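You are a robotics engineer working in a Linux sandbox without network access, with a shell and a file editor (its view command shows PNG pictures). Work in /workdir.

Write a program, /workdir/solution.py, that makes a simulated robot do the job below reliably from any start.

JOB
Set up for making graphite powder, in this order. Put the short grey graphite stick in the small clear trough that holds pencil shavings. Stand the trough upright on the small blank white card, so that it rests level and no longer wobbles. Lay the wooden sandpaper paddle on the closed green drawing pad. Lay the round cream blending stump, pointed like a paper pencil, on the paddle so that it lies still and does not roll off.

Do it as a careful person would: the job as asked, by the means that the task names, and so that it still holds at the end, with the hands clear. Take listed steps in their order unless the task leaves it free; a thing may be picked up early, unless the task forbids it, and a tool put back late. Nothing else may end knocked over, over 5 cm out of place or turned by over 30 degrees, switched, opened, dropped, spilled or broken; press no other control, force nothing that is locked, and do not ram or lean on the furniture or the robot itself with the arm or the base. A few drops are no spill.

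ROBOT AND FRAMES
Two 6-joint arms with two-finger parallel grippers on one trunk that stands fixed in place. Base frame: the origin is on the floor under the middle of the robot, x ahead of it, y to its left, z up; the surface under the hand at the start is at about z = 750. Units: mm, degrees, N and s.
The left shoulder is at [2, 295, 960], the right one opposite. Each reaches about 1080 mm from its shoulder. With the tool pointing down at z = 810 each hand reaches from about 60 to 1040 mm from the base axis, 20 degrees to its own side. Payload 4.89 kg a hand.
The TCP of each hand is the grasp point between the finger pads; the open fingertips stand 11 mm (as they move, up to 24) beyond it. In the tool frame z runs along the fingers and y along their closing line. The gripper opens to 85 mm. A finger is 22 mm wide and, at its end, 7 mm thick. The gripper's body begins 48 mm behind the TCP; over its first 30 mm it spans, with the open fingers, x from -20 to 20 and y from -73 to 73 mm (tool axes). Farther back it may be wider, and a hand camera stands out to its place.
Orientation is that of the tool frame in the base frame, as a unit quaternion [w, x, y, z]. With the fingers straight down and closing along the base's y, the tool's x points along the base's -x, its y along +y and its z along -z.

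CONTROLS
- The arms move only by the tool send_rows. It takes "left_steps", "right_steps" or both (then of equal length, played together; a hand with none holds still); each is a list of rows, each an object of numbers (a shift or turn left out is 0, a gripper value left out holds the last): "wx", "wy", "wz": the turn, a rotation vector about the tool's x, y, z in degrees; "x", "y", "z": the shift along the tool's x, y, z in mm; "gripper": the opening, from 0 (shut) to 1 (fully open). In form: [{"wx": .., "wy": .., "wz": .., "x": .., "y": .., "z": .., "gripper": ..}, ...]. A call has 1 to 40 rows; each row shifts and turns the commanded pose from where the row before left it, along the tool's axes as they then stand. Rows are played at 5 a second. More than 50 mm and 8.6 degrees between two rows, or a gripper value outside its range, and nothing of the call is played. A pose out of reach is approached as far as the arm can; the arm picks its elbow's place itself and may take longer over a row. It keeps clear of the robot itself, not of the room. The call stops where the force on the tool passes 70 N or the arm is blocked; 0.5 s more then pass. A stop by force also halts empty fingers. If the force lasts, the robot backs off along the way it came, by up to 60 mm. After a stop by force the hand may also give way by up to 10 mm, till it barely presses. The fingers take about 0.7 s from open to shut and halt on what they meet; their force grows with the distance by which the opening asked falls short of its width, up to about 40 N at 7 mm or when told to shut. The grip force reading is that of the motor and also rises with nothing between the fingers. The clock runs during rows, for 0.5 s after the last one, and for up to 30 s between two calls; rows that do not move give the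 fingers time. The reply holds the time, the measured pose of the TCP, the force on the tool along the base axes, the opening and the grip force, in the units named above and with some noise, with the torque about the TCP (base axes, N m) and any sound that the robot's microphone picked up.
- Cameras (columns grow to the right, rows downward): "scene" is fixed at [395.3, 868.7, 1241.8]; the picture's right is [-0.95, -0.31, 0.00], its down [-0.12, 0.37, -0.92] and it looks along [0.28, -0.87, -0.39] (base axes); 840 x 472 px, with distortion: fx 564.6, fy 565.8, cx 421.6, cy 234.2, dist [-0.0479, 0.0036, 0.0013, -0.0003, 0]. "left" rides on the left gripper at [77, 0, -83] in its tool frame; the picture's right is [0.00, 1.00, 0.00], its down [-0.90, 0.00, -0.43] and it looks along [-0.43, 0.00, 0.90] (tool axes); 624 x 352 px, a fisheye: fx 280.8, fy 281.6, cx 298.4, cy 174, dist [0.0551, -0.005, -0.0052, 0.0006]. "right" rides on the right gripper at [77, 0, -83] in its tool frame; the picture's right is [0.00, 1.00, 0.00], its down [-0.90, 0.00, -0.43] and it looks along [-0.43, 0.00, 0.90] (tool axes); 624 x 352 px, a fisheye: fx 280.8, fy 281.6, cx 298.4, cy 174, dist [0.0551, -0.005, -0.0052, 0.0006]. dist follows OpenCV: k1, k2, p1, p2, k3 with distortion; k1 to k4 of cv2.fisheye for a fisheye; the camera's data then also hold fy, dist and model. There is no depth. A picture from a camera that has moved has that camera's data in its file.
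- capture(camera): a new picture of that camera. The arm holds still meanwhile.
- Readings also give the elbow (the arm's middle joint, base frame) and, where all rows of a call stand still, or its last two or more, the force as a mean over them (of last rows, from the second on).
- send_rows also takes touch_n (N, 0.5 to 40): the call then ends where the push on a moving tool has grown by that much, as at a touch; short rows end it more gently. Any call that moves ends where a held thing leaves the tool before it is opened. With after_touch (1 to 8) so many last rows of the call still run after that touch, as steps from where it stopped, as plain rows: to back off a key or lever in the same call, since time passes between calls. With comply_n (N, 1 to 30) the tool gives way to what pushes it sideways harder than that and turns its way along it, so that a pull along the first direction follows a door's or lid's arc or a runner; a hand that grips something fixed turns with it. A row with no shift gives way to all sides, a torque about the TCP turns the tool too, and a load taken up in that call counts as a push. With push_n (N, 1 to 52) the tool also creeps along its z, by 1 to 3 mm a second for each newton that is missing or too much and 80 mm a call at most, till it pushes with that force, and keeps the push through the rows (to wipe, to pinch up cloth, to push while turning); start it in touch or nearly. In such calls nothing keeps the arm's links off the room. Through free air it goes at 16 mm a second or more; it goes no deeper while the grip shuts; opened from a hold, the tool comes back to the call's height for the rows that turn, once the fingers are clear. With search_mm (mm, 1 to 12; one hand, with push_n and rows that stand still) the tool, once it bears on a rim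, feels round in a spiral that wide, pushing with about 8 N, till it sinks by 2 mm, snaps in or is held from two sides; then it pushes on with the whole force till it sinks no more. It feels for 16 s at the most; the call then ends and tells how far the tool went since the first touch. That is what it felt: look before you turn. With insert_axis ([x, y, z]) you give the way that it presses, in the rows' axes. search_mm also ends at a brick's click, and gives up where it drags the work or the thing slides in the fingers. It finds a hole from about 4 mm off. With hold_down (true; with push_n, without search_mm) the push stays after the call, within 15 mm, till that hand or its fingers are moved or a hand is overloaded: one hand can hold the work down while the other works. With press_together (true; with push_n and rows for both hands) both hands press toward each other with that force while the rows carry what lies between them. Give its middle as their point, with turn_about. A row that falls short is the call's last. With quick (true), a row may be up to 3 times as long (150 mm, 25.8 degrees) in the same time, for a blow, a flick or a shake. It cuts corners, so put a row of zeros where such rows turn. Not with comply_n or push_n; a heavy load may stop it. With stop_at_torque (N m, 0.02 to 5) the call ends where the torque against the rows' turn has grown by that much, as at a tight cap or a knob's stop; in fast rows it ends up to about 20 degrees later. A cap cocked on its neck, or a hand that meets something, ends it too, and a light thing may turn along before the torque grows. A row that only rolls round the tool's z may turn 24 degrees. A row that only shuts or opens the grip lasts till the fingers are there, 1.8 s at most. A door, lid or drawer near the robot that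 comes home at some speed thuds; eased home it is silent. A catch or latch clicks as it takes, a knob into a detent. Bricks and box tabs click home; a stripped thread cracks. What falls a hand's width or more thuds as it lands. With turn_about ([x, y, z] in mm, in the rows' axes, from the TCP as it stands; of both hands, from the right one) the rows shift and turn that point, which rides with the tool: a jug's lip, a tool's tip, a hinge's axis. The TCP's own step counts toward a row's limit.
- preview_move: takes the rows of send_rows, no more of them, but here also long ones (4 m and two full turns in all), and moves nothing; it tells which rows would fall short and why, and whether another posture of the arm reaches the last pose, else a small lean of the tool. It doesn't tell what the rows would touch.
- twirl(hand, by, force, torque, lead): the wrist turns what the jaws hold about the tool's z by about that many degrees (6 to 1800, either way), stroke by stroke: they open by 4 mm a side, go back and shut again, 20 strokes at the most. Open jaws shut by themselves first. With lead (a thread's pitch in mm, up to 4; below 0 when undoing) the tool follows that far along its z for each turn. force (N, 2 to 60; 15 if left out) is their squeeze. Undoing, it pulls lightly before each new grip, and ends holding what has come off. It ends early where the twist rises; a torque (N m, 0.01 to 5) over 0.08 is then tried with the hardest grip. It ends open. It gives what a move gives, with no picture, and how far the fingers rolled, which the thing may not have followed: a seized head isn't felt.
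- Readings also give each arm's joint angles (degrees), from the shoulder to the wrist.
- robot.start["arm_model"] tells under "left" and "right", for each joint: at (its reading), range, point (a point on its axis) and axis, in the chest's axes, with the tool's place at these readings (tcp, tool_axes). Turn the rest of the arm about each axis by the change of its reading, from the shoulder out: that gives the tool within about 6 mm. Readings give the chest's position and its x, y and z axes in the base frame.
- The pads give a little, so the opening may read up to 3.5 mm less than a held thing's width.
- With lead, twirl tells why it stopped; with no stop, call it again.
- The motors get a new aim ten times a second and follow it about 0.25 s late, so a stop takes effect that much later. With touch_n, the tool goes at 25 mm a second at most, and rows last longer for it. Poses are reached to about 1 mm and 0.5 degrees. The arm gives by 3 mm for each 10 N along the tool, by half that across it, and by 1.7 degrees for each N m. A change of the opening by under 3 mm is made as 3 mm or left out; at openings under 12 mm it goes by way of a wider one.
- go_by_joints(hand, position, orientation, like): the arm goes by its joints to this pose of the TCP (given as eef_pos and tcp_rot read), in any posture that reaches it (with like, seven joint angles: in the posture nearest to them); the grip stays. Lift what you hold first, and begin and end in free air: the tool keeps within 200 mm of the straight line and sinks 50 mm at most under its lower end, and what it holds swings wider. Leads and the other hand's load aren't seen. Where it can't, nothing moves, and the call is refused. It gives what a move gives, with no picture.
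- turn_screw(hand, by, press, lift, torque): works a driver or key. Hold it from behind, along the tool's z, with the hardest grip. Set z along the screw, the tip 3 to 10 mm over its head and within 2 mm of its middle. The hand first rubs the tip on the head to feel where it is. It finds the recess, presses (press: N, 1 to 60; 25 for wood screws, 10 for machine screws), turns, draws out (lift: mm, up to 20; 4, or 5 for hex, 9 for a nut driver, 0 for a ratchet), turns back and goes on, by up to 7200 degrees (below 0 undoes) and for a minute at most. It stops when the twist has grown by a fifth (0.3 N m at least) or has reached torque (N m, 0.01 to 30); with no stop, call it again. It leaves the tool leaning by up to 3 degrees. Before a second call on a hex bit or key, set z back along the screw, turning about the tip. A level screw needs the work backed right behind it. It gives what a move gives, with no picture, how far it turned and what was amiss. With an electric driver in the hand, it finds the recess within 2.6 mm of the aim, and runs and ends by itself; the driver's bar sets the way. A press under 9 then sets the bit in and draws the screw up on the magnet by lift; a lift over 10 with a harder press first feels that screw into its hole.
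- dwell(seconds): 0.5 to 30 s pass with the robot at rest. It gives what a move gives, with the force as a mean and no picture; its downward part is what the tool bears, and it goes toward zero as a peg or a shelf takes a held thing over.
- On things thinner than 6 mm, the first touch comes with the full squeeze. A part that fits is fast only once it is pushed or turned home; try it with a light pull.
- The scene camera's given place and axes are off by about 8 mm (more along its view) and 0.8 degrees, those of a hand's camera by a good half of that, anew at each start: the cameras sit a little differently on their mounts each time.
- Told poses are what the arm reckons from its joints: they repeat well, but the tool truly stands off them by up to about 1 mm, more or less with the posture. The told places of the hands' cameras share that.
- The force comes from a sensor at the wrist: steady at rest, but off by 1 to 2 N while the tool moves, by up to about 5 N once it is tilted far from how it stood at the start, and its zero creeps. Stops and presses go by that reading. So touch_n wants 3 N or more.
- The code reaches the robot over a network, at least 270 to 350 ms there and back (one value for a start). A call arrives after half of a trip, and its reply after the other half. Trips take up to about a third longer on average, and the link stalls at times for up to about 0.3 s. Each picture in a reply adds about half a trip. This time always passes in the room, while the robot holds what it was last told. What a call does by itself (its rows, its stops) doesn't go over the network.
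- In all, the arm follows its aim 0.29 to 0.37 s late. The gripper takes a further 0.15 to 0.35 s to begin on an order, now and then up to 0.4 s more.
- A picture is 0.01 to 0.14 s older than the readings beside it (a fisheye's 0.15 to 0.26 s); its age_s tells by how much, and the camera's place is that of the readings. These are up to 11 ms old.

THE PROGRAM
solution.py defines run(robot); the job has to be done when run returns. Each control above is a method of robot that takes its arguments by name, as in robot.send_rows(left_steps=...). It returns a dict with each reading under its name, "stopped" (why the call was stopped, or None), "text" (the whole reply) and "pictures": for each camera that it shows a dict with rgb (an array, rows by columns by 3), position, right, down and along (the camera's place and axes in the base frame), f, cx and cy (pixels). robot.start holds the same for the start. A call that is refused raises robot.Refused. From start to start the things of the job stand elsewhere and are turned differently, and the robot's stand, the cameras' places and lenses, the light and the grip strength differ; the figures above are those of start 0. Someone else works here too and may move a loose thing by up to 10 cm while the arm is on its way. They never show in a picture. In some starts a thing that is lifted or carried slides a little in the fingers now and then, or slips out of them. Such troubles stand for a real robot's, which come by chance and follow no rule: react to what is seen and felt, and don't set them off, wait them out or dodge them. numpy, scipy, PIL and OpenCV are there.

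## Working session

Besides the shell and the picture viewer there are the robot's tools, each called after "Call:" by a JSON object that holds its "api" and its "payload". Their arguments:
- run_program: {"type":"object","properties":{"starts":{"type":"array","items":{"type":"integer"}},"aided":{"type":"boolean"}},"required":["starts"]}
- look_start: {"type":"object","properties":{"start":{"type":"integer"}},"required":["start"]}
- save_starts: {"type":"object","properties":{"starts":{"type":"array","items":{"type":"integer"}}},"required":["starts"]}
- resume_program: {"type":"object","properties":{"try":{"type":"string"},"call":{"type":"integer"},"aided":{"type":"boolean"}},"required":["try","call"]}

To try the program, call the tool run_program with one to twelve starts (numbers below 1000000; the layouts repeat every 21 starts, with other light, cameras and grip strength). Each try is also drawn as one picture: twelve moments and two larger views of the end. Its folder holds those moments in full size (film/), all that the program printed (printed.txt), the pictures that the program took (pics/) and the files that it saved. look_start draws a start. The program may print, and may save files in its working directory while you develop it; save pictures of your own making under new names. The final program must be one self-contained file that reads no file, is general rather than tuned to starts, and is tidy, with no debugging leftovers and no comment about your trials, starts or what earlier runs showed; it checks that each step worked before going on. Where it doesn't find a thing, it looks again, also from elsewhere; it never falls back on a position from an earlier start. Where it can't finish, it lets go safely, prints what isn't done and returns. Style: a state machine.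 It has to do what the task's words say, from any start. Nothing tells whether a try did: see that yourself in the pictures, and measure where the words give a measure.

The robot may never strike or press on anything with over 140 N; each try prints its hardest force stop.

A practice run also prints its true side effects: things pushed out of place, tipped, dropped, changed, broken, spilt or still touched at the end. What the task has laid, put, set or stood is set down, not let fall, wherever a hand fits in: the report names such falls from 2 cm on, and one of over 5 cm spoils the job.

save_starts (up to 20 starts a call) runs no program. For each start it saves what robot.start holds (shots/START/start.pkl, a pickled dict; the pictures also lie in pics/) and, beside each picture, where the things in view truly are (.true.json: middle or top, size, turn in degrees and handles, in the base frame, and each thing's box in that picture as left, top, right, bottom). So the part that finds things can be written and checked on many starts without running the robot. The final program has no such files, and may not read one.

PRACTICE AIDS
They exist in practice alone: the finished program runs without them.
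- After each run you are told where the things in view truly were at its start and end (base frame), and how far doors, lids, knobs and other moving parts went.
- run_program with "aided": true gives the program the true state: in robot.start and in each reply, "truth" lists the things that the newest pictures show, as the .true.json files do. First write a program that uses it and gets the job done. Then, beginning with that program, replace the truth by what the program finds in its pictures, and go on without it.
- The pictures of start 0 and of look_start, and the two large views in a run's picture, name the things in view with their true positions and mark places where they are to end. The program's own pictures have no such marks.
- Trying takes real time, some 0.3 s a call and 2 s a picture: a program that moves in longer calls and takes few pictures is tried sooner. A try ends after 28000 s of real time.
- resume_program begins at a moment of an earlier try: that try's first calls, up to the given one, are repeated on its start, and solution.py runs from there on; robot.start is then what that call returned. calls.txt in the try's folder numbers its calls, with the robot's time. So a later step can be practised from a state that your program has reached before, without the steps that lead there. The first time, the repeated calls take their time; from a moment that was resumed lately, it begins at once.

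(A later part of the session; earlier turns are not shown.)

Call:
{"api": "run_program", "payload": {"starts": [0,1,2,3,4,5,6,7,8,9,10], "aided": true}}

```text
start 0: the program ran to its end; ended at 45 s after 30 calls; force stops 0; side effects: none; picture: runs/005_start0/film.png
truly, at the start (base frame, mm): graphite stick middle [629.0, -515.0, 753.0], turned 119.0 degrees; shavings tray middle [493.0, -411.0, 769.0], turned -23.0 degrees; small mount board middle [546.0, -117.0, 751.0], turned -19.0 degrees; sandpaper lead pointer middle [988.0, -219.0, 754.0], turned 52.0 degrees; drawing pad middle [597.0, 159.0, 755.0], turned -75.0 degrees; blending stump middle [920.0, 376.0, 755.0], turned 57.0 degrees; block eraser middle [800.0, -75.0, 756.0], turned 10.0 degrees; drawing pencil middle [848.0, 54.0, 753.0], turned -1.0 degrees; drawing pencil middle [853.0, 46.0, 753.0], turned -1.0 degrees; drawing pencil middle [855.0, 39.0, 753.0], turned -1.0 degrees; drawing pencil middle [857.0, 170.0, 754.0], turned 71.0 degrees; battery eraser middle [834.0, -144.0, 759.0], turned -6.0 degrees; sharpener crank middle [675.0, -626.0, 830.0], turned to 90.0 degrees (shut 0.0, open 360.0)
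truly, at the end (base frame, mm): graphite stick middle [629.0, -515.0, 753.0], turned 119.0 degrees; shavings tray middle [493.0, -411.0, 769.0], turned -23.0 degrees; small mount board middle [546.0, -117.0, 751.0], turned -19.0 degrees; sandpaper lead pointer middle [988.0, -219.0, 754.0], turned 52.0 degrees; drawing pad middle [597.0, 159.0, 755.0], turned -75.0 degrees; blending stump middle [920.0, 376.0, 755.0], turned 57.0 degrees; blending brush middle [880.0, 500.0, 754.0], turned 0.0 degrees; sketch sheet middle [875.0, 208.0, 750.0], its own corners [[726.0, 313.0, 750.0], [727.0, 103.0, 750.0], [1024.0, 103.0, 750.0], [1023.0, 313.0, 750.0]], 100% lying open; drawing pencil middle [857.0, 170.0, 754.0], turned 71.0 degrees; sharpener crank middle [675.0, -626.0, 830.0], turned to 90.0 degrees (shut 0.0, open 360.0); paper slip middle [922.0, 95.0, 750.0], its own corners [[950.0, 101.0, 750.0], [893.0, 100.0, 750.0], [893.0, 90.0, 750.0], [950.0, 90.0, 750.0]], 100% lying open; yellow artificial flower bunch middle [944.0, 70.0, 782.0], turned -90.0 degrees; red artificial flower bunch middle [961.0, 76.0, 783.0], turned -90.0 degrees; blue artificial flower bunch middle [947.0, 58.0, 784.0], turned -90.0 degrees; pink artificial flower bunch middle [971.0, 65.0, 784.0], turned -90.0 degrees; drawing pencil middle [848.0, 54.0, 753.0], turned -1.0 degrees
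truly, parts that move: sharpener crank turns from 0 (shut) to 360 (open) degrees: 90 at the start, 90 to 90 on the way, 90 at the end; right desk drawer slides from 0 (shut) to 330 (open) mm: 0 at the start, 0 to 0 on the way, 0 at the end; left desk drawer slides from 0 (shut) to 330 (open) mm: 0 at the start, 0 to 0 on the way, 0 at the end; spray button slides from 0 (shut) to 6 (open) mm: -0 at the start, -0 to -0 on the way, -0 at the end; eraser button slides from 0 (shut) to 2 (open) mm: -0 at the start, -0 to -0 on the way, -0 at the end; eraser nib turns from 0 (shut) to 360 (open) degrees: -0 at the start, -0 to -0 on the way, -0 at the end
-500 1020   75    0    0] err [ 1.  -0.4 -1.3 -0.1  0.3 -0.1] None [-24.6, 2.3, 0.0, 106.2, 108.5, 89.7, -99.5]
left [ 720  400 1020    0   15    0] err [ 0.9 -0.7  0.   0.  -0.1 -0.1] None [-11.0, 16.4, 0.0, 94.4, 125.6, 87.1, -10.6]
right [ 720 -400 1020    0   15    0] err [-0.7  1.5 -0.1  0.3 -0.1 -0.1] None [-10.9, 16.3, 0.0, 94.6, 125.5, 87.3, -10.8]
left [ 700  170 1020   75    0    0] err [-0.5  0.3 -0.7  0.   0.4 -0. ] None [10.2, 26.5, 0.0, 75.1, 101.7, 90.4, 85.3]
right [ 700 -170 1020  -75    0    0] err [ 0.4  0.4 -0.9 -0.2  0.2 -0.1] None [10.2, 26.7, 0.0, 74.9, 101.4, 90.2, 85.3]
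left [ 500  450 1020    0    0    0] err [-0.4 -0.2 -0.9  0.1 -0.   0. ] None [-21.6, -7.2, 0.0, 115.1, 107.9, 90.0, -21.5]
right [ 500 -300 1020    0    0    0] err [ 0.1 -1.1  0.   0.3  0.2  0.5] None [-2.2, -5.1, 0.0, 113.2, 108.2, 89.6, -2.5]
right [ 629. -515.  960.   29.    0.    0.] err [-0.7 -0.6  0.1 -0.2 -0.2  0.1] None [-22.9, 14.6, 0.0, 100.9, 115.4, 90.2, -51.7]
right [ 629. -515.  920.   29.    0.    0.] err [-0.5 -0.6  0.4 -0.2 -0.2  0.1] None [-22.9, 17.3, 0.0, 103.9, 121.0, 90.1, -51.7]
right [ 629. -515.  960.   29.    0.    0.] err [ 0.6  0.5 -0.3  0.2  0.4 -0.1] None [-22.9, 14.6, 0.0, 101.2, 116.0, 89.8, -52.1]
right [ 493. -411.  960.   67.    0.    0.] err [-0.8 -0.5 -0.2 -0.  -0.3  0.2] None [-16.8, -4.7, 0.0, 122.3, 117.3, 90.3, -83.8]
right [ 493. -411.  850.   67.    0.    0.] err [ 0.6  0.4  0.3 -0.   0.1  0.1] None [-16.8, 6.6, 0.0, 131.1, 137.6, 89.9, -83.8]
right [ 493. -411.  960.   67.    0.    0.] err [-0.5 -0.1  0.4 -0.   0.1 -0.1] None [-16.9, -4.9, 0.0, 122.4, 117.5, 89.9, -83.9]
right [ 878. -219.  960.    0.   15.    0.] err [-0.3  0.8 -1.1 -0.1  0.1  0. ] None [5.1, 43.8, 0.0, 60.9, 119.6, 91.3, 5.0]
right [ 878. -219.  880.    0.   15.    0.] err [ 0.5 -0.6  0.4 -0.1  0.1  0.1] None [5.0, 47.7, 0.0, 66.0, 128.7, 91.3, 4.9]
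right [ 878. -219.  960.    0.   15.    0.] err [-0.2  0.5 -0.2  0.5 -0.3 -0.1] None [5.0, 43.9, 0.0, 60.5, 119.0, 91.2, 4.4]
right [ 500 -450 1020    0    0    0] err [-1.1  1.1 -0.5 -0.1  0.2 -0.2] None [-21.4, -7.4, 0.0, 115.3, 108.1, 90.1, -21.3]
left [810. 376. 960.   0.  15.   0.] err [ 0.4 -0.2  0.4  0.3 -0.2 -0.1] None [-7.5, 31.1, 0.0, 82.1, 127.9, 88.1, -7.1]
left [810. 376. 880.   0.  15.   0.] err [ 0.3 -0.1  0.3 -0.3  0.2  0.1] None [-7.6, 36.2, 0.0, 87.1, 138.3, 88.0, -7.6]
left [810. 376. 960.   0.  15.   0.] err [-0.5 -0.2  0.2 -0.3  0.2  0.1] None [-7.6, 30.9, 0.0, 82.6, 128.6, 88.0, -7.6]

start 1: the program ran to its end; ended at 46 s after 30 calls; force stops 0; side effects: none; picture: runs/005_start1/film.png
truly, at the start (base frame, mm): graphite stick middle [651.0, -456.0, 753.0], turned -109.0 degrees; shavings tray middle [531.0, -334.0, 769.0], turned 60.0 degrees; small mount board middle [592.0, -129.0, 751.0], turned 28.0 degrees; sandpaper lead pointer middle [970.0, -260.0, 754.0], turned -85.0 degrees; drawing pad middle [530.0, 376.0, 755.0], turned 148.0 degrees; blending stump middle [866.0, 532.0, 755.0], turned -161.0 degrees; shading study middle [830.0, -445.0, 751.0], turned -2.0 degrees; eraser button middle [804.0, -197.0, 769.0], slid to -0.0 (shut 0.0, open 2.0); battery eraser middle [783.0, -194.0, 759.0], turned -6.0 degrees; sharpener crank middle [625.0, -677.0, 830.0], turned to 90.0 degrees (shut 0.0, open 360.0); block eraser middle [750.0, -125.0, 756.0], turned 10.0 degrees; spray button middle [1050.0, -450.0, 887.0], slid to -0.0 (shut 0.0, open 6.0); kneaded eraser middle [865.0, -120.0, 756.0]; drawing pencil middle [1050.0, -320.0, 836.0], turned -90.0 degrees; drawing pencil middle [1050.0, -292.0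, 845.0], turned -90.0 degrees; fixative spray middle [1050.0, -450.0, 813.0], turned -90.0 degrees
truly, at the end (base frame, mm): graphite stick middle [651.0, -456.0, 753.0], turned -109.0 degrees; shavings tray middle [531.0, -334.0, 769.0], turned 60.0 degrees; small mount board middle [592.0, -129.0, 751.0], turned 28.0 degrees; sandpaper lead pointer middle [970.0, -260.0, 754.0], turned -85.0 degrees; drawing pad middle [530.0, 376.0, 755.0], turned 148.0 degrees; blending stump middle [866.0, 532.0, 755.0], turned -161.0 degrees; blending brush middle [830.0, 450.0, 754.0], turned 0.0 degrees; ruler middle [820.0, 710.0, 751.0], turned -2.0 degrees; sharpener crank middle [625.0, -677.0, 830.0], turned to 90.0 degrees (shut 0.0, open 360.0); rinsing glass middle [800.0, 840.0, 796.0], turned -90.0 degrees; lamp switch middle [1090.0, 545.0, 775.0], turned to 9.0 degrees (shut -9.0, open 9.0); sponge middle [650.0, 850.0, 766.0]; lid middle [950.0, 870.0, 960.0], turned -90.0 degrees; water bottle middle [950.0, 870.0, 856.0], turned -90.0 degrees; desk lamp middle [1135.0, 590.0, 961.0], turned -90.0 degrees; shading study middle [830.0, -445.0, 751.0], turned -2.0 degrees
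truly, parts that move: eraser button slides from 0 (shut) to 2 (open) mm: -0 at the start, -0 to -0 on the way, -0 at the end; sharpener crank turns from 0 (shut) to 360 (open) degrees: 90 at the start, 90 to 90 on the way, 90 at the end; spray button slides from 0 (shut) to 6 (open) mm: -0 at the start, -0 to -0 on the way, -0 at the end; right desk drawer slides from 0 (shut) to 330 (open) mm: 0 at the start, 0 to 0 on the way, 0 at the end; left desk drawer slides from 0 (shut) to 330 (open) mm: 0 at the start, 0 to 0 on the way, 0 at the end; eraser nib turns from 0 (shut) to 360 (open) degrees: -0 at the start, -0 to -0 on the way, -0 at the end; lamp switch turns from -9 (shut) to 9 (open) degrees: 9 at the start, 9 to 9 on the way, 9 at the end
ht [ 560 -500 1020   75    0    0] err [ 0.4  0.2 -0.8 -0.1 -0.1  0.2] None [-24.3, 2.4, 0.0, 105.9, 108.0, 90.1, -99.2]
left [ 720  400 1020    0   15    0] err [ 0.4 -0.7 -0.1 -0.   0.1  0.1] None [-11.0, 16.4, 0.0, 94.5, 125.6, 87.3, -10.6]
right [ 720 -400 1020    0   15    0] err [-0.2  0.5  0.2  0.1  0.2  0.2] None [-11.1, 16.2, 0.0, 94.7, 125.8, 86.9, -10.8]
left [ 700  170 1020   75    0    0] err [-0.8  0.3  0.6  0.  -0.   0. ] None [10.1, 26.4, 0.0, 75.1, 101.5, 90.0, 85.1]
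right [ 700 -170 1020  -75    0    0] err [-0.5  0.2 -0.3 -0.   0.2 -0.3] None [10.2, 26.6, 0.0, 75.0, 101.4, 90.2, 85.3]
left [ 500  450 1020    0    0    0] err [ 0.1  0.7 -0.9  0.1 -0.1  0. ] None [-21.6, -7.0, 0.0, 114.9, 107.8, 90.1, -21.5]
right [ 500 -300 1020    0    0    0] err [-0.4 -0.4 -0.8  0.1  0.1  0.1] None [-1.9, -5.0, 0.0, 113.2, 108.2, 89.9, -2.0]
right [ 651. -456.  960.  -19.    0.    0.] err [ 0.2 -0.1 -0.2  0.1 -0.   0.1] None [-16.6, 16.6, 0.0, 98.4, 115.0, 89.9, 2.3]
right [ 651. -456.  920.  -19.    0.    0.] err [-0.1  0.  -0.1 -0.3  0.1  0.1] None [-16.6, 19.1, 0.0, 101.6, 120.7, 89.9, 2.8]
right [ 651. -456.  960.  -19.    0.    0.] err [ 0.2 -0.3  0.   0.1 -0.   0.1] None [-16.6, 16.6, 0.0, 98.4, 115.0, 89.9, 2.3]
right [ 531. -334.  960.  -30.    0.    0.] err [ 0.2 -0.4 -0.2 -0.1 -0.1 -0.4] None [-5.7, 1.9, 0.0, 115.8, 117.4, 90.4, 24.3]
right [ 531. -334.  850.  -30.    0.    0.] err [-0.2  0.9  0.2 -0.1 -0.1  0.1] None [-5.9, 12.1, 0.0, 124.3, 136.3, 89.8, 24.2]
right [ 531. -334.  960.  -30.    0.    0.] err [-0.5  0.1  0.   0.5  0.4 -0.2] None [-5.7, 1.6, 0.0, 116.3, 118.2, 90.3, 23.8]
right [ 860. -260.  960.    0.   15.    0.] err [ 0.9 -1.6 -0.1 -0.3 -0.1  0.3] None [1.8, 39.9, 0.0, 67.7, 122.7, 90.2, 2.0]
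right [ 860. -260.  880.    0.   15.    0.] err [ 0.  -0.1  0.3 -0.3  0.1  0.3] None [1.9, 44.1, 0.0, 72.8, 132.1, 90.2, 2.2]
right [ 860. -260.  960.    0.   15.    0.] err [-0.2  0.3  0.   0.3 -0.1 -0.3] None [2.1, 39.9, 0.0, 67.7, 122.5, 90.7, 1.7]
right [ 500 -450 1020    0    0    0] err [-0.1  0.4 -0.6 -0.1  0.2  0.2] None [-21.7, -7.3, 0.0, 115.1, 108.0, 89.8, -21.6]
left [756. 532. 960.   0.  15.   0.] err [ 0.1 -0.7  0.6 -0.2 -0.1  0. ] None [-22.0, 25.2, 0.0, 91.1, 130.1, 84.4, -21.6]
left [756. 532. 880.   0.  15.   0.] err [ 0.4 -0.4  0.2 -0.2 -0.1  0. ] None [-22.0, 30.9, 0.0, 95.8, 140.6, 84.4, -21.6]
left [756. 532. 960.   0.  15.   0.] err [-0.2  0.5 -0.1  0.2 -0.1 -0. ] None [-22.1, 25.2, 0.0, 91.2, 130.4, 84.5, -21.2]

start 2: the program ran to its end; ended at 53 s after 30 calls; force stops 0; side effects: none; picture: runs/005_start2/film.png
truly, at the start (base frame, mm): graphite stick middle [485.0, -297.0, 753.0], turned -159.0 degrees; shavings tray middle [485.0, -398.0, 769.0], turned -47.0 degrees; small mount board middle [583.0, 80.0, 751.0], turned -87.0 degrees; sandpaper lead pointer middle [720.0, -372.0, 754.0], turned 112.0 degrees; drawing pad middle [519.0, 313.0, 755.0], turned 158.0 degrees; blending stump middle [999.0, 329.0, 755.0], turned 44.0 degrees; sharpener crank middle [675.0, -676.0, 830.0], turned to 90.0 degrees (shut 0.0, open 360.0); shading study middle [880.0, -445.0, 751.0], turned -2.0 degrees; battery eraser middle [834.0, -194.0, 759.0], turned -6.0 degrees; eraser button middle [854.0, -196.0, 769.0], slid to -0.0 (shut 0.0, open 2.0); eraser nib middle [895.0, -201.0, 759.0], turned to -0.0 degrees (shut 0.0, open 360.0); block eraser middle [800.0, -125.0, 756.0], turned 10.0 degrees; drawing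 pencil middle [857.0, 120.0, 754.0], turned 71.0 degrees; drawing pencil middle [848.0, 4.0, 753.0], turned -1.0 degrees; drawing pencil middle [853.0, -4.0, 753.0], turned -1.0 degrees; drawing pencil middle [855.0, -11.0, 753.0], turned -1.0 degrees
truly, at the end (base frame, mm): graphite stick middle [485.0, -297.0, 753.0], turned -159.0 degrees; shavings tray middle [485.0, -398.0, 769.0], turned -47.0 degrees; small mount board middle [583.0, 80.0, 751.0], turned -87.0 degrees; sandpaper lead pointer middle [720.0, -372.0, 754.0], turned 112.0 degrees; drawing pad middle [519.0, 313.0, 755.0], turned 158.0 degrees; blending stump middle [999.0, 329.0, 755.0], turned 44.0 degrees; blending brush middle [880.0, 450.0, 754.0], turned 0.0 degrees; sketch sheet middle [875.0, 158.0, 750.0], its own corners [[726.0, 263.0, 750.0], [727.0, 53.0, 750.0], [1024.0, 53.0, 750.0], [1023.0, 263.0, 750.0]], 100% lying open; drawing pencil middle [857.0, 120.0, 754.0], turned 71.0 degrees; sharpener crank middle [675.0, -676.0, 830.0], turned to 90.0 degrees (shut 0.0, open 360.0); red artificial flower bunch middle [961.0, 26.0, 783.0], turned -90.0 degrees; yellow artificial flower bunch middle [944.0, 20.0, 782.0], turned -90.0 degrees; paper slip middle [922.0, 45.0, 750.0], its own corners [[950.0, 51.0, 750.0], [893.0, 50.0, 750.0], [893.0, 40.0, 750.0], [950.0, 40.0, 750.0]], 100% lying open; pink artificial flower bunch middle [971.0, 15.0, 784.0], turned -90.0 degrees; blue artificial flower bunch middle [947.0, 8.0, 784.0], turned -90.0 degrees; artificial leaf sprig middle [966.0, 7.0, 778.0], turned -90.0 degrees
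truly, parts that move: sharpener crank turns from 0 (shut) to 360 (open) degrees: 90 at the start, 90 to 90 on the way, 90 at the end; eraser button slides from 0 (shut) to 2 (open) mm: -0 at the start, -0 to -0 on the way, -0 at the end; eraser nib turns from 0 (shut) to 360 (open) degrees: -0 at the start, -0 to -0 on the way, -0 at the end; right desk drawer slides from 0 (shut) to 330 (open) mm: 0 at the start, 0 to 0 on the way, 0 at the end; left desk drawer slides from 0 (shut) to 330 (open) mm: 0 at the start, 0 to 0 on the way, 0 at the end; spray button slides from 0 (shut) to 6 (open) mm: -0 at the start, -0 to -0 on the way, -0 at the end
 -500 1020   75    0    0] err [-0.1 -0.4 -1.4  0.1  0.2 -0.1] None [-24.6, 2.1, 0.0, 106.3, 108.5, 89.8, -99.7]
left [ 720  400 1020    0   15    0] err [ 0.8 -0.5  0.1  0.2 -0.1 -0. ] None [-11.0, 16.4, 0.0, 94.3, 125.4, 87.2, -10.4]
right [ 720 -400 1020    0   15    0] err [-0.3 -0.2 -0.2 -0.1 -0.3  0.1] None [-11.0, 16.4, 0.0, 94.4, 125.2, 87.2, -10.6]
left [ 700  170 1020   75    0    0] err [-1.5  0.3  0.9  0.   0.2 -0.1] None [10.1, 26.3, 0.0, 75.2, 101.6, 90.2, 85.1]
right [ 700 -170 1020  -75    0    0] err [-0.3  0.  -0.7 -0.3  0.2 -0. ] None [10.2, 26.6, 0.0, 75.0, 101.6, 90.2, 85.5]
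left [ 500  450 1020    0    0    0] err [ 1.   0.1 -1.2 -0.2 -0.2 -0.2] None [-21.6, -6.8, 0.0, 114.7, 107.7, 89.9, -21.8]
right [ 500 -300 1020    0    0    0] err [ 0.4 -0.7 -0.5  0.3 -0.   0. ] None [-1.9, -4.9, 0.0, 113.0, 108.1, 90.0, -2.3]
right [ 485. -297.  960.  -69.    0.    0.] err [ 1.1  0.3  0.7 -0.1 -0.1  0.2] None [-1.6, -3.4, 0.0, 121.1, 117.8, 89.8, 67.5]
right [ 485. -297.  850.  -69.    0.    0.] err [-0.6 -0.1 -0.4  0.   0.3  0. ] None [-1.4, 7.7, 0.0, 130.0, 137.8, 90.3, 67.7]
right [ 485. -297.  960.  -69.    0.    0.] err [ 0.7 -0.3  0.2 -0.1 -0.2  0. ] None [-1.6, -3.4, 0.0, 121.0, 117.5, 89.8, 67.4]
right [ 485. -398.  960.   43.    0.    0.] err [ 0.  -0.3  0.   0.1  0.2 -0.1] None [-15.5, -6.0, 0.0, 123.5, 117.6, 89.9, -58.5]
right [ 485. -398.  850.   43.    0.    0.] err [-0.9  0.7 -0.3 -0.  -0.3 -0. ] None [-15.2, 5.6, 0.0, 132.3, 137.7, 90.3, -58.1]
right [ 485. -398.  960.   43.    0.    0.] err [ 0.7 -0.4  0.1  0.1 -0.   0.3] None [-15.5, -5.8, 0.0, 123.1, 117.1, 89.9, -58.5]
right [ 720. -372.  960.  -68.    0.    0.] err [-0.6 -0.3  0.8 -0.1 -0.   0. ] None [-7.5, 25.4, 0.0, 85.8, 111.1, 90.1, 60.5]
right [ 720. -372.  850.  -68.    0.    0.] err [ 0.5 -0.5 -0.2  0.  -0.   0. ] None [-7.6, 32.5, 0.0, 92.8, 125.3, 90.0, 60.5]
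right [ 720. -372.  960.  -68.    0.    0.] err [-0.3  0.1  0.3  0.  -0.   0. ] None [-7.5, 25.4, 0.0, 85.8, 111.2, 90.0, 60.5]
right [ 500 -450 1020    0    0    0] err [-0.1  0.1 -1.1  0.   0.1 -0.3] None [-21.4, -7.2, 0.0, 115.2, 108.1, 90.2, -21.4]
left [889. 329. 960.   0.  15.   0.] err [ 0.4  0.3  1.1  0.1  0.1 -0.3] None [-3.3, 42.3, 0.0, 63.4, 120.8, 89.0, -3.1]
left [889. 329. 880.   0.  15.   0.] err [ 0.5 -0.1  0.2 -0.   0.1  0.1] None [-3.2, 46.5, 0.0, 68.4, 129.9, 89.2, -3.1]
left [889. 329. 960.   0.  15.   0.] err [-1.2  0.1  0.4 -0.   0.1  0.2] None [-3.2, 42.2, 0.0, 63.6, 120.7, 89.4, -3.1]

start 3: the program ran to its end; ended at 46 s after 30 calls; force stops 0; side effects: none; picture: runs/005_start3/film.png
truly, at the start (base frame, mm): graphite stick middle [697.0, -519.0, 753.0], turned -74.0 degrees; shavings tray middle [520.0, -409.0, 769.0], turned -114.0 degrees; small mount board middle [545.0, -30.0, 751.0], turned -158.0 degrees; sandpaper lead pointer middle [788.0, -302.0, 754.0], turned 25.0 degrees; drawing pad middle [556.0, 185.0, 755.0], turned -17.0 degrees; blending stump middle [900.0, 365.0, 755.0], turned -86.0 degrees; sharpener crank middle [675.0, -676.0, 830.0], turned to 90.0 degrees (shut 0.0, open 360.0)
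truly, at the end (base frame, mm): graphite stick middle [697.0, -519.0, 753.0], turned -74.0 degrees; shavings tray middle [520.0, -409.0, 769.0], turned -114.0 degrees; small mount board middle [545.0, -30.0, 751.0], turned -158.0 degrees; sandpaper lead pointer middle [788.0, -302.0, 754.0], turned 25.0 degrees; drawing pad middle [556.0, 185.0, 755.0], turned -17.0 degrees; blending stump middle [900.0, 365.0, 755.0], turned -86.0 degrees; blending brush middle [880.0, 450.0, 754.0], turned 0.0 degrees; sketch sheet middle [875.0, 158.0, 750.0], its own corners [[726.0, 263.0, 750.0], [727.0, 53.0, 750.0], [1024.0, 53.0, 750.0], [1023.0, 263.0, 750.0]], 100% lying open; drawing pencil middle [857.0, 120.0, 754.0], turned 71.0 degrees; sharpener crank middle [675.0, -676.0, 830.0], turned to 90.0 degrees (shut 0.0, open 360.0); left desk drawer middle [650.0, 520.0, 654.0], slid to 0.0 (shut 0.0, open 330.0); paper slip middle [922.0, 45.0, 750.0], its own corners [[950.0, 51.0, 750.0], [893.0, 50.0, 750.0], [893.0, 40.0, 750.0], [950.0, 40.0, 750.0]], 100% lying open; ruler middle [870.0, 710.0, 751.0], turned -2.0 degrees; yellow artificial flower bunch middle [944.0, 20.0, 782.0], turned -90.0 degrees; red artificial flower bunch middle [961.0, 26.0, 783.0], turned -90.0 degrees; drawing pencil middle [848.0, 4.0, 753.0], turned -1.0 degrees
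truly, parts that move: sharpener crank turns from 0 (shut) to 360 (open) degrees: 90 at the start, 90 to 90 on the way, 90 at the end; right desk drawer slides from 0 (shut) to 330 (open) mm: 0 at the start, 0 to 0 on the way, 0 at the end; left desk drawer slides from 0 (shut) to 330 (open) mm: 0 at the start, 0 to 0 on the way, 0 at the end; eraser button slides from 0 (shut) to 2 (open) mm: -0 at the start, -0 to -0 on the way, -0 at the end; spray button slides from 0 (shut) to 6 (open) mm: -0 at the start, -0 to -0 on the way, -0 at the end; eraser nib turns from 0 (shut) to 360 (open) degrees: -0 at the start, -0 to -0 on the way, -0 at the end
-500 1020   75    0    0] err [-0.1 -0.6 -0.1  0.  -0.   0. ] None [-24.5, 2.1, 0.0, 106.1, 108.3, 90.0, -99.6]
left [ 720  400 1020    0   15    0] err [ 0.  -1.   0.  -0.4 -0.1  0. ] None [-11.0, 16.3, 0.0, 94.5, 125.4, 87.2, -10.9]
right [ 720 -400 1020    0   15    0] err [ 0.1  0.4 -0.1  0.  -0.1  0. ] None [-11.0, 16.4, 0.0, 94.5, 125.5, 87.1, -10.6]
left [ 700  170 1020   75    0    0] err [ 0.  -0.3  0.1  0.2  0.2  0. ] None [10.2, 26.6, 0.0, 74.9, 101.4, 90.1, 85.3]
right [ 700 -170 1020  -75    0    0] err [ 0.2 -0.2  0.7 -0.   0.1 -0.1] None [10.1, 26.5, 0.0, 74.9, 101.3, 90.0, 85.0]
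left [ 500  450 1020    0    0    0] err [ 0.6  0.4 -1.  -0.  -0.2 -0.3] None [-21.7, -6.9, 0.0, 114.8, 107.6, 89.8, -21.8]
right [ 500 -300 1020    0    0    0] err [-0.5  0.3 -1.4 -0.2  0.1  0.1] None [-1.8, -5.1, 0.0, 113.3, 108.4, 89.9, -1.7]
right [ 697. -519.  960.   16.    0.    0.] err [ 0.3  0.1 -0.8 -0.   0.1  0.1] None [-20.9, 23.3, 0.0, 89.0, 112.3, 89.8, -36.9]
right [ 697. -519.  920.   16.    0.    0.] err [ 0.2  0.7  1.1 -0.   0.1  0.1] None [-20.8, 25.4, 0.0, 92.0, 117.5, 89.9, -36.8]
right [ 697. -519.  960.   16.    0.    0.] err [ 0.2 -0.1  0.  -0.  -0.3 -0.3] None [-20.7, 23.3, 0.0, 88.9, 112.2, 90.4, -36.7]
right [ 520. -409.  960.  -24.    0.    0.] err [-0.2 -0.7 -0.4  0.1 -0.2 -0. ] None [-15.7, -0.8, 0.0, 118.6, 117.6, 90.0, 8.2]
right [ 520. -409.  850.  -24.    0.    0.] err [ 0.1  0.1  0.8  0.2  0.2 -0.1] None [-15.5, 9.8, 0.0, 127.1, 137.1, 90.1, 8.4]
right [ 520. -409.  960.  -24.    0.    0.] err [ 0.2  0.1 -0.3 -0.3 -0.1 -0. ] None [-15.5, -0.8, 0.0, 118.6, 117.8, 90.0, 8.8]
right [ 788. -302.  960.   25.    0.    0.] err [-0.9  0.9  1.1  0.1  0.2  0.4] None [-1.3, 35.4, 0.0, 69.9, 105.2, 89.6, -26.4]
right [ 788. -302.  850.   25.    0.    0.] err [ 0.7 -0.5 -0.2  0.1  0.1 -0.4] None [-1.2, 41.4, 0.0, 77.2, 118.8, 90.3, -26.3]
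right [ 788. -302.  960.   25.    0.    0.] err [ 0.5 -0.3  0.2  0.1 -0.1  0. ] None [-1.3, 35.7, 0.0, 69.6, 105.2, 90.0, -26.3]
right [ 500 -450 1020    0    0    0] err [-0.4 -0.1 -0.6  0.  -0.1  0. ] None [-21.6, -7.2, 0.0, 115.0, 107.7, 90.1, -21.6]
left [790. 365. 960.   0.  15.   0.] err [-0.2 -0.2  1.   0.1  0.1  0.2] None [-6.8, 28.5, 0.0, 86.3, 129.9, 88.5, -6.4]
left [790. 365. 880.   0.  15.   0.] err [ 0.9 -0.1  0.1 -0.2  0.3 -0.2] None [-6.9, 34.0, 0.0, 91.0, 140.2, 88.0, -6.8]
left [790. 365. 960.   0.  15.   0.] err [-0.3  0.1  0.3 -0.3 -0.1  0.1] None [-6.8, 28.6, 0.0, 86.1, 129.5, 88.3, -6.8]

start 4: the program ran to its end; ended at 48 s after 30 calls; force stops 0; side effects: none; picture: runs/005_start4/film.png
truly, at the start (base frame, mm): graphite stick middle [351.0, -207.0, 753.0], turned -111.0 degrees; shavings tray middle [276.0, -37.0, 769.0], turned 86.0 degrees; small mount board middle [440.0, -69.0, 751.0], turned 49.0 degrees; sandpaper lead pointer middle [800.0, -149.0, 754.0], turned 79.0 degrees; drawing pad middle [409.0, 136.0, 755.0], turned -80.0 degrees; blending stump middle [906.0, 256.0, 755.0], turned 97.0 degrees; drawing pencil middle [657.0, 170.0, 754.0], turned 71.0 degrees; sketch sheet middle [675.0, 208.0, 750.0], its own corners [[526.0, 312.0, 750.0], [527.0, 102.0, 750.0], [824.0, 103.0, 750.0], [823.0, 313.0, 750.0]], 100% lying open; shading study middle [680.0, -395.0, 751.0], turned -2.0 degrees; drawing pencil middle [648.0, 54.0, 753.0], turned -1.0 degrees; drawing pencil middle [653.0, 46.0, 753.0], turned -1.0 degrees; spray button middle [900.0, -400.0, 887.0], slid to -0.0 (shut 0.0, open 6.0); drawing pencil middle [655.0, 38.0, 753.0], turned -1.0 degrees; yellow artificial flower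 bunch middle [744.0, 70.0, 782.0], turned -90.0 degrees; blue artificial flower bunch middle [747.0, 58.0, 784.0], turned -90.0 degrees; red artificial flower bunch middle [761.0, 76.0, 783.0], turned -90.0 degrees
truly, at the end (base frame, mm): graphite stick middle [351.0, -207.0, 753.0], turned -111.0 degrees; shavings tray middle [276.0, -37.0, 769.0], turned 86.0 degrees; small mount board middle [440.0, -69.0, 751.0], turned 49.0 degrees; sandpaper lead pointer middle [800.0, -149.0, 754.0], turned 79.0 degrees; drawing pad middle [409.0, 136.0, 755.0], turned -80.0 degrees; blending stump middle [906.0, 256.0, 755.0], turned 97.0 degrees; sketch sheet middle [675.0, 208.0, 750.0], its own corners [[526.0, 312.0, 750.0], [527.0, 102.0, 750.0], [824.0, 103.0, 750.0], [823.0, 313.0, 750.0]], 100% lying open; red artificial flower bunch middle [761.0, 76.0, 783.0], turned -90.0 degrees; pink artificial flower bunch middle [771.0, 65.0, 784.0], turned -90.0 degrees; yellow artificial flower bunch middle [744.0, 70.0, 782.0], turned -90.0 degrees; blue artificial flower bunch middle [747.0, 58.0, 784.0], turned -90.0 degrees; sharpener crank middle [475.0, -627.0, 830.0], turned to 90.0 degrees (shut 0.0, open 360.0); artificial berry sprig middle [751.0, 73.0, 772.0], turned -90.0 degrees; drawing pencil middle [657.0, 170.0, 754.0], turned 71.0 degrees; artificial leaf sprig middle [766.0, 57.0, 778.0], turned -90.0 degrees; white artificial flower bunch middle [758.0, 51.0, 782.0], turned -90.0 degrees
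truly, parts that move: spray button slides from 0 (shut) to 6 (open) mm: -0 at the start, -0 to -0 on the way, -0 at the end; eraser button slides from 0 (shut) to 2 (open) mm: -0 at the start, -0 to -0 on the way, -0 at the end; sharpener crank turns from 0 (shut) to 360 (open) degrees: 90 at the start, 90 to 90 on the way, 90 at the end; lamp head turns from 0 (shut) to 45 (open) degrees: -0 at the start, -0 to -0 on the way, -0 at the end; dial turns from 0 (shut) to 355 (open) degrees: 0 at the start, 0 to 0 on the way, 0 at the end; eraser nib turns from 0 (shut) to 360 (open) degrees: -0 at the start, -0 to -0 on the way, -0 at the end; right desk drawer slides from 0 (shut) to 330 (open) mm: 0 at the start, 0 to 0 on the way, 0 at the end
 90.1, -99.2]
right [ 560 -500 1020   75    0    0] err [ 1.6  0.5 -0.2  0.5 -0.2  0.3] None [-24.2, 2.5, 0.0, 105.6, 107.9, 90.2, -99.6]
left [ 720  400 1020    0   15    0] err [ 0.3 -0.5 -0.3  0.1  0.1 -0.1] None [-11.0, 16.3, 0.0, 94.6, 125.8, 87.1, -10.5]
right [ 720 -400 1020    0   15    0] err [ 0.2 -0.2  0.8 -0.4  0.3  0. ] None [-11.0, 16.2, 0.0, 94.7, 125.9, 87.2, -10.2]
left [ 700  170 1020   75    0    0] err [-1.4 -0.8 -0.1 -0.2 -0.1  0.4] None [10.1, 26.6, 0.0, 74.8, 100.9, 89.9, 84.9]
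right [ 700 -170 1020  -75    0    0] err [-0.1 -0.2  0.2  0.1 -0.   0. ] None [10.1, 26.5, 0.0, 75.0, 101.5, 90.0, 85.0]
left [ 500  450 1020    0    0    0] err [ 0.3  0.4 -0.2  0.2  0.5 -0. ] None [-21.7, -7.3, 0.0, 115.2, 108.3, 89.9, -21.5]
right [ 500 -300 1020    0    0    0] err [-0.2 -0.1 -0.4  0.  -0.1  0. ] None [-1.8, -4.9, 0.0, 113.0, 107.9, 90.0, -1.8]
right [ 351. -207.  960.  -21.    0.    0.] err [-0.2  0.   0.3 -0.2  0.2 -0.2] None [14.7, -16.4, 0.0, 131.4, 115.1, 90.3, 35.9]
right [ 351. -207.  850.  -21.    0.    0.] err [ 0.3  0.1 -0.4  0.3 -0.2  0.2] None [14.2, -3.5, 0.0, 141.7, 138.2, 89.7, 34.9]
right [ 351. -207.  960.  -21.    0.    0.] err [ 0.1  1.   0.  -0.2  0.1 -0.3] None [14.7, -16.2, 0.0, 131.2, 114.9, 90.2, 35.9]
right [276. -37. 960.  -4.   0.   0.] err [-0.2 -0.1  1.1 -0.2  0.2  0.2] None [42.8, -4.1, 0.0, 121.7, 117.9, 90.0, 47.1]
right [276. -37. 850.  -4.   0.   0.] err [-0.3 -0.3 -0.2  0.3 -0.   0.1] None [42.8, 7.3, 0.0, 130.4, 137.7, 89.9, 46.4]
right [276. -37. 960.  -4.   0.   0.] err [ 0.   0.1  0.2 -0.2 -0.1 -0.2] None [42.9, -3.7, 0.0, 121.3, 117.4, 90.1, 47.1]
right [ 800. -149.  960.   79.    0.    0.] err [ 1.   2.4 -0.9  0.4  0.2  0.3] None [10.4, 43.5, 0.0, 56.4, 99.6, 89.7, -69.0]
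right [ 800. -149.  850.   79.    0.    0.] err [-0.1  0.3  0.2 -0.2 -0.1 -0.3] None [10.4, 47.9, 0.0, 65.1, 113.2, 90.2, -68.4]
right [ 800. -149.  960.   79.    0.    0.] err [ 0.2 -0.7  0.3 -0.2  0.2  0.1] None [10.2, 43.1, 0.0, 56.9, 100.0, 89.7, -68.6]
right [ 500 -450 1020    0    0    0] err [ 1.3 -0.7  0.4  0.  -0.   0. ] None [-21.6, -7.0, 0.0, 114.7, 107.7, 90.0, -21.7]
left [796. 256. 960.   0.  15.   0.] err [-0.9 -0.5 -1.  -0.1 -0.2  0. ] None [2.6, 31.7, 0.0, 81.5, 128.0, 90.7, 2.4]
left [796. 256. 880.   0.  15.   0.] err [ 0.2 -0.5 -0.1 -0.1 -0.1  0. ] None [2.6, 36.8, 0.0, 86.0, 137.6, 90.6, 2.4]
left [796. 256. 960.   0.  15.   0.] err [-0.7  0.5  0.5 -0.1 -0.1  0. ] None [2.5, 31.6, 0.0, 81.5, 127.9, 90.6, 2.3]

start 5: the program ran to its end; ended at 51 s after 30 calls; force stops 0; side effects: none; picture: runs/005_start5/film.png
truly, at the start (base frame, mm): graphite stick middle [608.0, -322.0, 753.0], turned 136.0 degrees; shavings tray middle [419.0, -196.0, 769.0], turned -15.0 degrees; small mount board middle [490.0, -40.0, 751.0], turned 28.0 degrees; sandpaper lead pointer middle [679.0, -413.0, 754.0], turned -80.0 degrees; drawing pad middle [543.0, 235.0, 755.0], turned -66.0 degrees; blending stump middle [723.0, 508.0, 755.0], turned -19.0 degrees; sharpener crank middle [625.0, -677.0, 830.0], turned to 90.0 degrees (shut 0.0, open 360.0); shading study middle [830.0, -445.0, 751.0], turned -2.0 degrees; battery eraser middle [783.0, -194.0, 759.0], turned -6.0 degrees; right desk drawer middle [600.0, -220.0, 654.0], slid to 0.0 (shut 0.0, open 330.0); block eraser middle [750.0, -125.0, 756.0], turned 10.0 degrees; drawing pencil middle [807.0, 120.0, 754.0], turned 71.0 degrees
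truly, at the end (base frame, mm): graphite stick middle [608.0, -322.0, 753.0], turned 136.0 degrees; shavings tray middle [419.0, -196.0, 769.0], turned -15.0 degrees; small mount board middle [490.0, -40.0, 751.0], turned 28.0 degrees; sandpaper lead pointer middle [679.0, -413.0, 754.0], turned -80.0 degrees; drawing pad middle [543.0, 235.0, 755.0], turned -66.0 degrees; blending stump middle [723.0, 508.0, 755.0], turned -19.0 degrees; blending brush middle [830.0, 450.0, 754.0], turned 0.0 degrees; ruler middle [820.0, 710.0, 751.0], turned -2.0 degrees; sharpener crank middle [625.0, -677.0, 830.0], turned to 90.0 degrees (shut 0.0, open 360.0); left desk drawer middle [600.0, 520.0, 654.0], slid to 0.0 (shut 0.0, open 330.0); rinsing glass middle [800.0, 840.0, 796.0], turned -90.0 degrees; sponge middle [650.0, 850.0, 766.0]; lamp switch middle [1090.0, 545.0, 775.0], turned to 9.0 degrees (shut -9.0, open 9.0); sketch sheet middle [825.0, 158.0, 750.0], its own corners [[676.0, 262.0, 750.0], [677.0, 52.0, 750.0], [974.0, 53.0, 750.0], [973.0, 263.0, 750.0]], 100% lying open; shading study middle [830.0, -445.0, 751.0], turned -2.0 degrees; right desk drawer middle [600.0, -220.0, 654.0], slid to 0.0 (shut 0.0, open 330.0)
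truly, parts that move: sharpener crank turns from 0 (shut) to 360 (open) degrees: 90 at the start, 90 to 90 on the way, 90 at the end; right desk drawer slides from 0 (shut) to 330 (open) mm: 0 at the start, 0 to 0 on the way, 0 at the end; left desk drawer slides from 0 (shut) to 330 (open) mm: 0 at the start, 0 to 0 on the way, 0 at the end; spray button slides from 0 (shut) to 6 (open) mm: -0 at the start, -0 to -0 on the way, -0 at the end; eraser button slides from 0 (shut) to 2 (open) mm: -0 at the start, -0 to -0 on the way, -0 at the end; eraser nib turns from 0 (shut) to 360 (open) degrees: -0 at the start, -0 to -0 on the way, -0 at the end; lamp switch turns from -9 (shut) to 9 (open) degrees: 9 at the start, 9 to 9 on the way, 9 at the end
  75    0    0] err [ 0.5 -0.4 -2.2  0.   0.1  0.3] None [-24.5, 2.5, 0.0, 106.0, 108.2, 89.9, -99.5]
left [ 720  400 1020    0   15    0] err [-0.1 -0.6 -1.1 -0.3 -0.1  0.4] None [-10.8, 16.4, 0.0, 94.6, 125.8, 87.5, -10.8]
right [ 720 -400 1020    0   15    0] err [ 0.2  0.3  0.7 -0.4  0.2  0. ] None [-11.0, 16.3, 0.0, 94.6, 125.8, 87.2, -10.3]
left [ 700  170 1020   75    0    0] err [-0.1  0.   0.9  0.  -0.2 -0. ] None [10.1, 26.5, 0.0, 75.0, 101.5, 89.9, 85.1]
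right [ 700 -170 1020  -75    0    0] err [-1.3  0.1  0.3  0.4 -0.1  0.1] None [10.1, 26.3, 0.0, 75.3, 101.7, 90.0, 84.7]
left [ 500  450 1020    0    0    0] err [-0.2 -0.3 -0.3  0.2  0.   0.2] None [-21.5, -7.2, 0.0, 115.0, 107.9, 90.1, -21.3]
right [ 500 -300 1020    0    0    0] err [-0.4  0.   0.2 -0.1  0.2  0. ] None [-1.9, -5.1, 0.0, 113.1, 108.2, 90.0, -1.8]
right [ 608. -322.  960.   46.    0.    0.] err [-0.1 -0.1 -0.2 -0.2 -0.   0.3] None [-3.9, 12.1, 0.0, 104.1, 116.1, 89.9, -49.7]
right [ 608. -322.  850.   46.    0.    0.] err [ 0.2  0.   0.2  0.2 -0.3 -0.1] None [-3.7, 21.0, 0.0, 111.4, 132.3, 90.3, -49.8]
right [ 608. -322.  960.   46.    0.    0.] err [ 0.  -0.3  0.   0.2  0.2 -0.2] None [-3.8, 11.9, 0.0, 104.5, 116.7, 90.0, -49.9]
right [ 419. -196.  960.   75.    0.    0.] err [-0.6  0.2  0.5  0.   0.2  0. ] None [13.5, -6.4, 0.0, 123.8, 117.4, 90.0, -61.5]
right [ 419. -196.  850.   75.    0.    0.] err [ 0.1 -0.9 -0.1  0.   0.2  0. ] None [13.3, 5.2, 0.0, 132.8, 138.0, 89.9, -61.7]
right [ 419. -196.  960.   75.    0.    0.] err [ 0.3  1.5  0.   0.  -0.1  0.1] None [13.7, -6.1, 0.0, 123.4, 117.2, 90.1, -61.3]
right [ 679. -413.  960.  -80.    0.    0.] err [-0.2 -1.4  0.3  0.1  0.2 -0.3] None [-11.9, 20.1, 0.0, 93.5, 113.4, 90.3, 68.0]
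right [ 679. -413.  850.  -80.    0.    0.] err [ 0.1  0.1  0.3 -0.3  0.   0.3] None [-11.9, 27.6, 0.0, 101.0, 128.9, 89.9, 68.5]
right [ 679. -413.  960.  -80.    0.    0.] err [ 0.2 -0.6 -0.1  0.2 -0.2 -0.1] None [-11.9, 20.1, 0.0, 93.5, 113.4, 89.9, 67.9]
right [ 500 -450 1020    0    0    0] err [ 0.2  1.   0.  -0.2  0.  -0.2] None [-21.3, -7.2, 0.0, 115.0, 107.9, 90.2, -21.2]
left [723. 508. 960. -19.   0.   0.] err [ 0.4 -0.8 -1.2 -0.1 -0.2 -0. ] None [-19.0, 26.5, 0.0, 84.2, 110.6, 90.1, -38.1]
left [723. 508. 850. -19.   0.   0.] err [-0.4 -0.1  0.2 -0.1  0.3 -0.2] None [-19.2, 33.2, 0.0, 91.7, 125.0, 89.7, -38.3]
left [723. 508. 960. -19.   0.   0.] err [-0.1  0.  -0.1 -0.1 -0.1  0.1] None [-19.1, 26.4, 0.0, 84.3, 110.7, 90.2, -38.2]

start 6: the program ran to its end; ended at 50 s after 30 calls; force stops 0; side effects: none; picture: runs/005_start6/film.png
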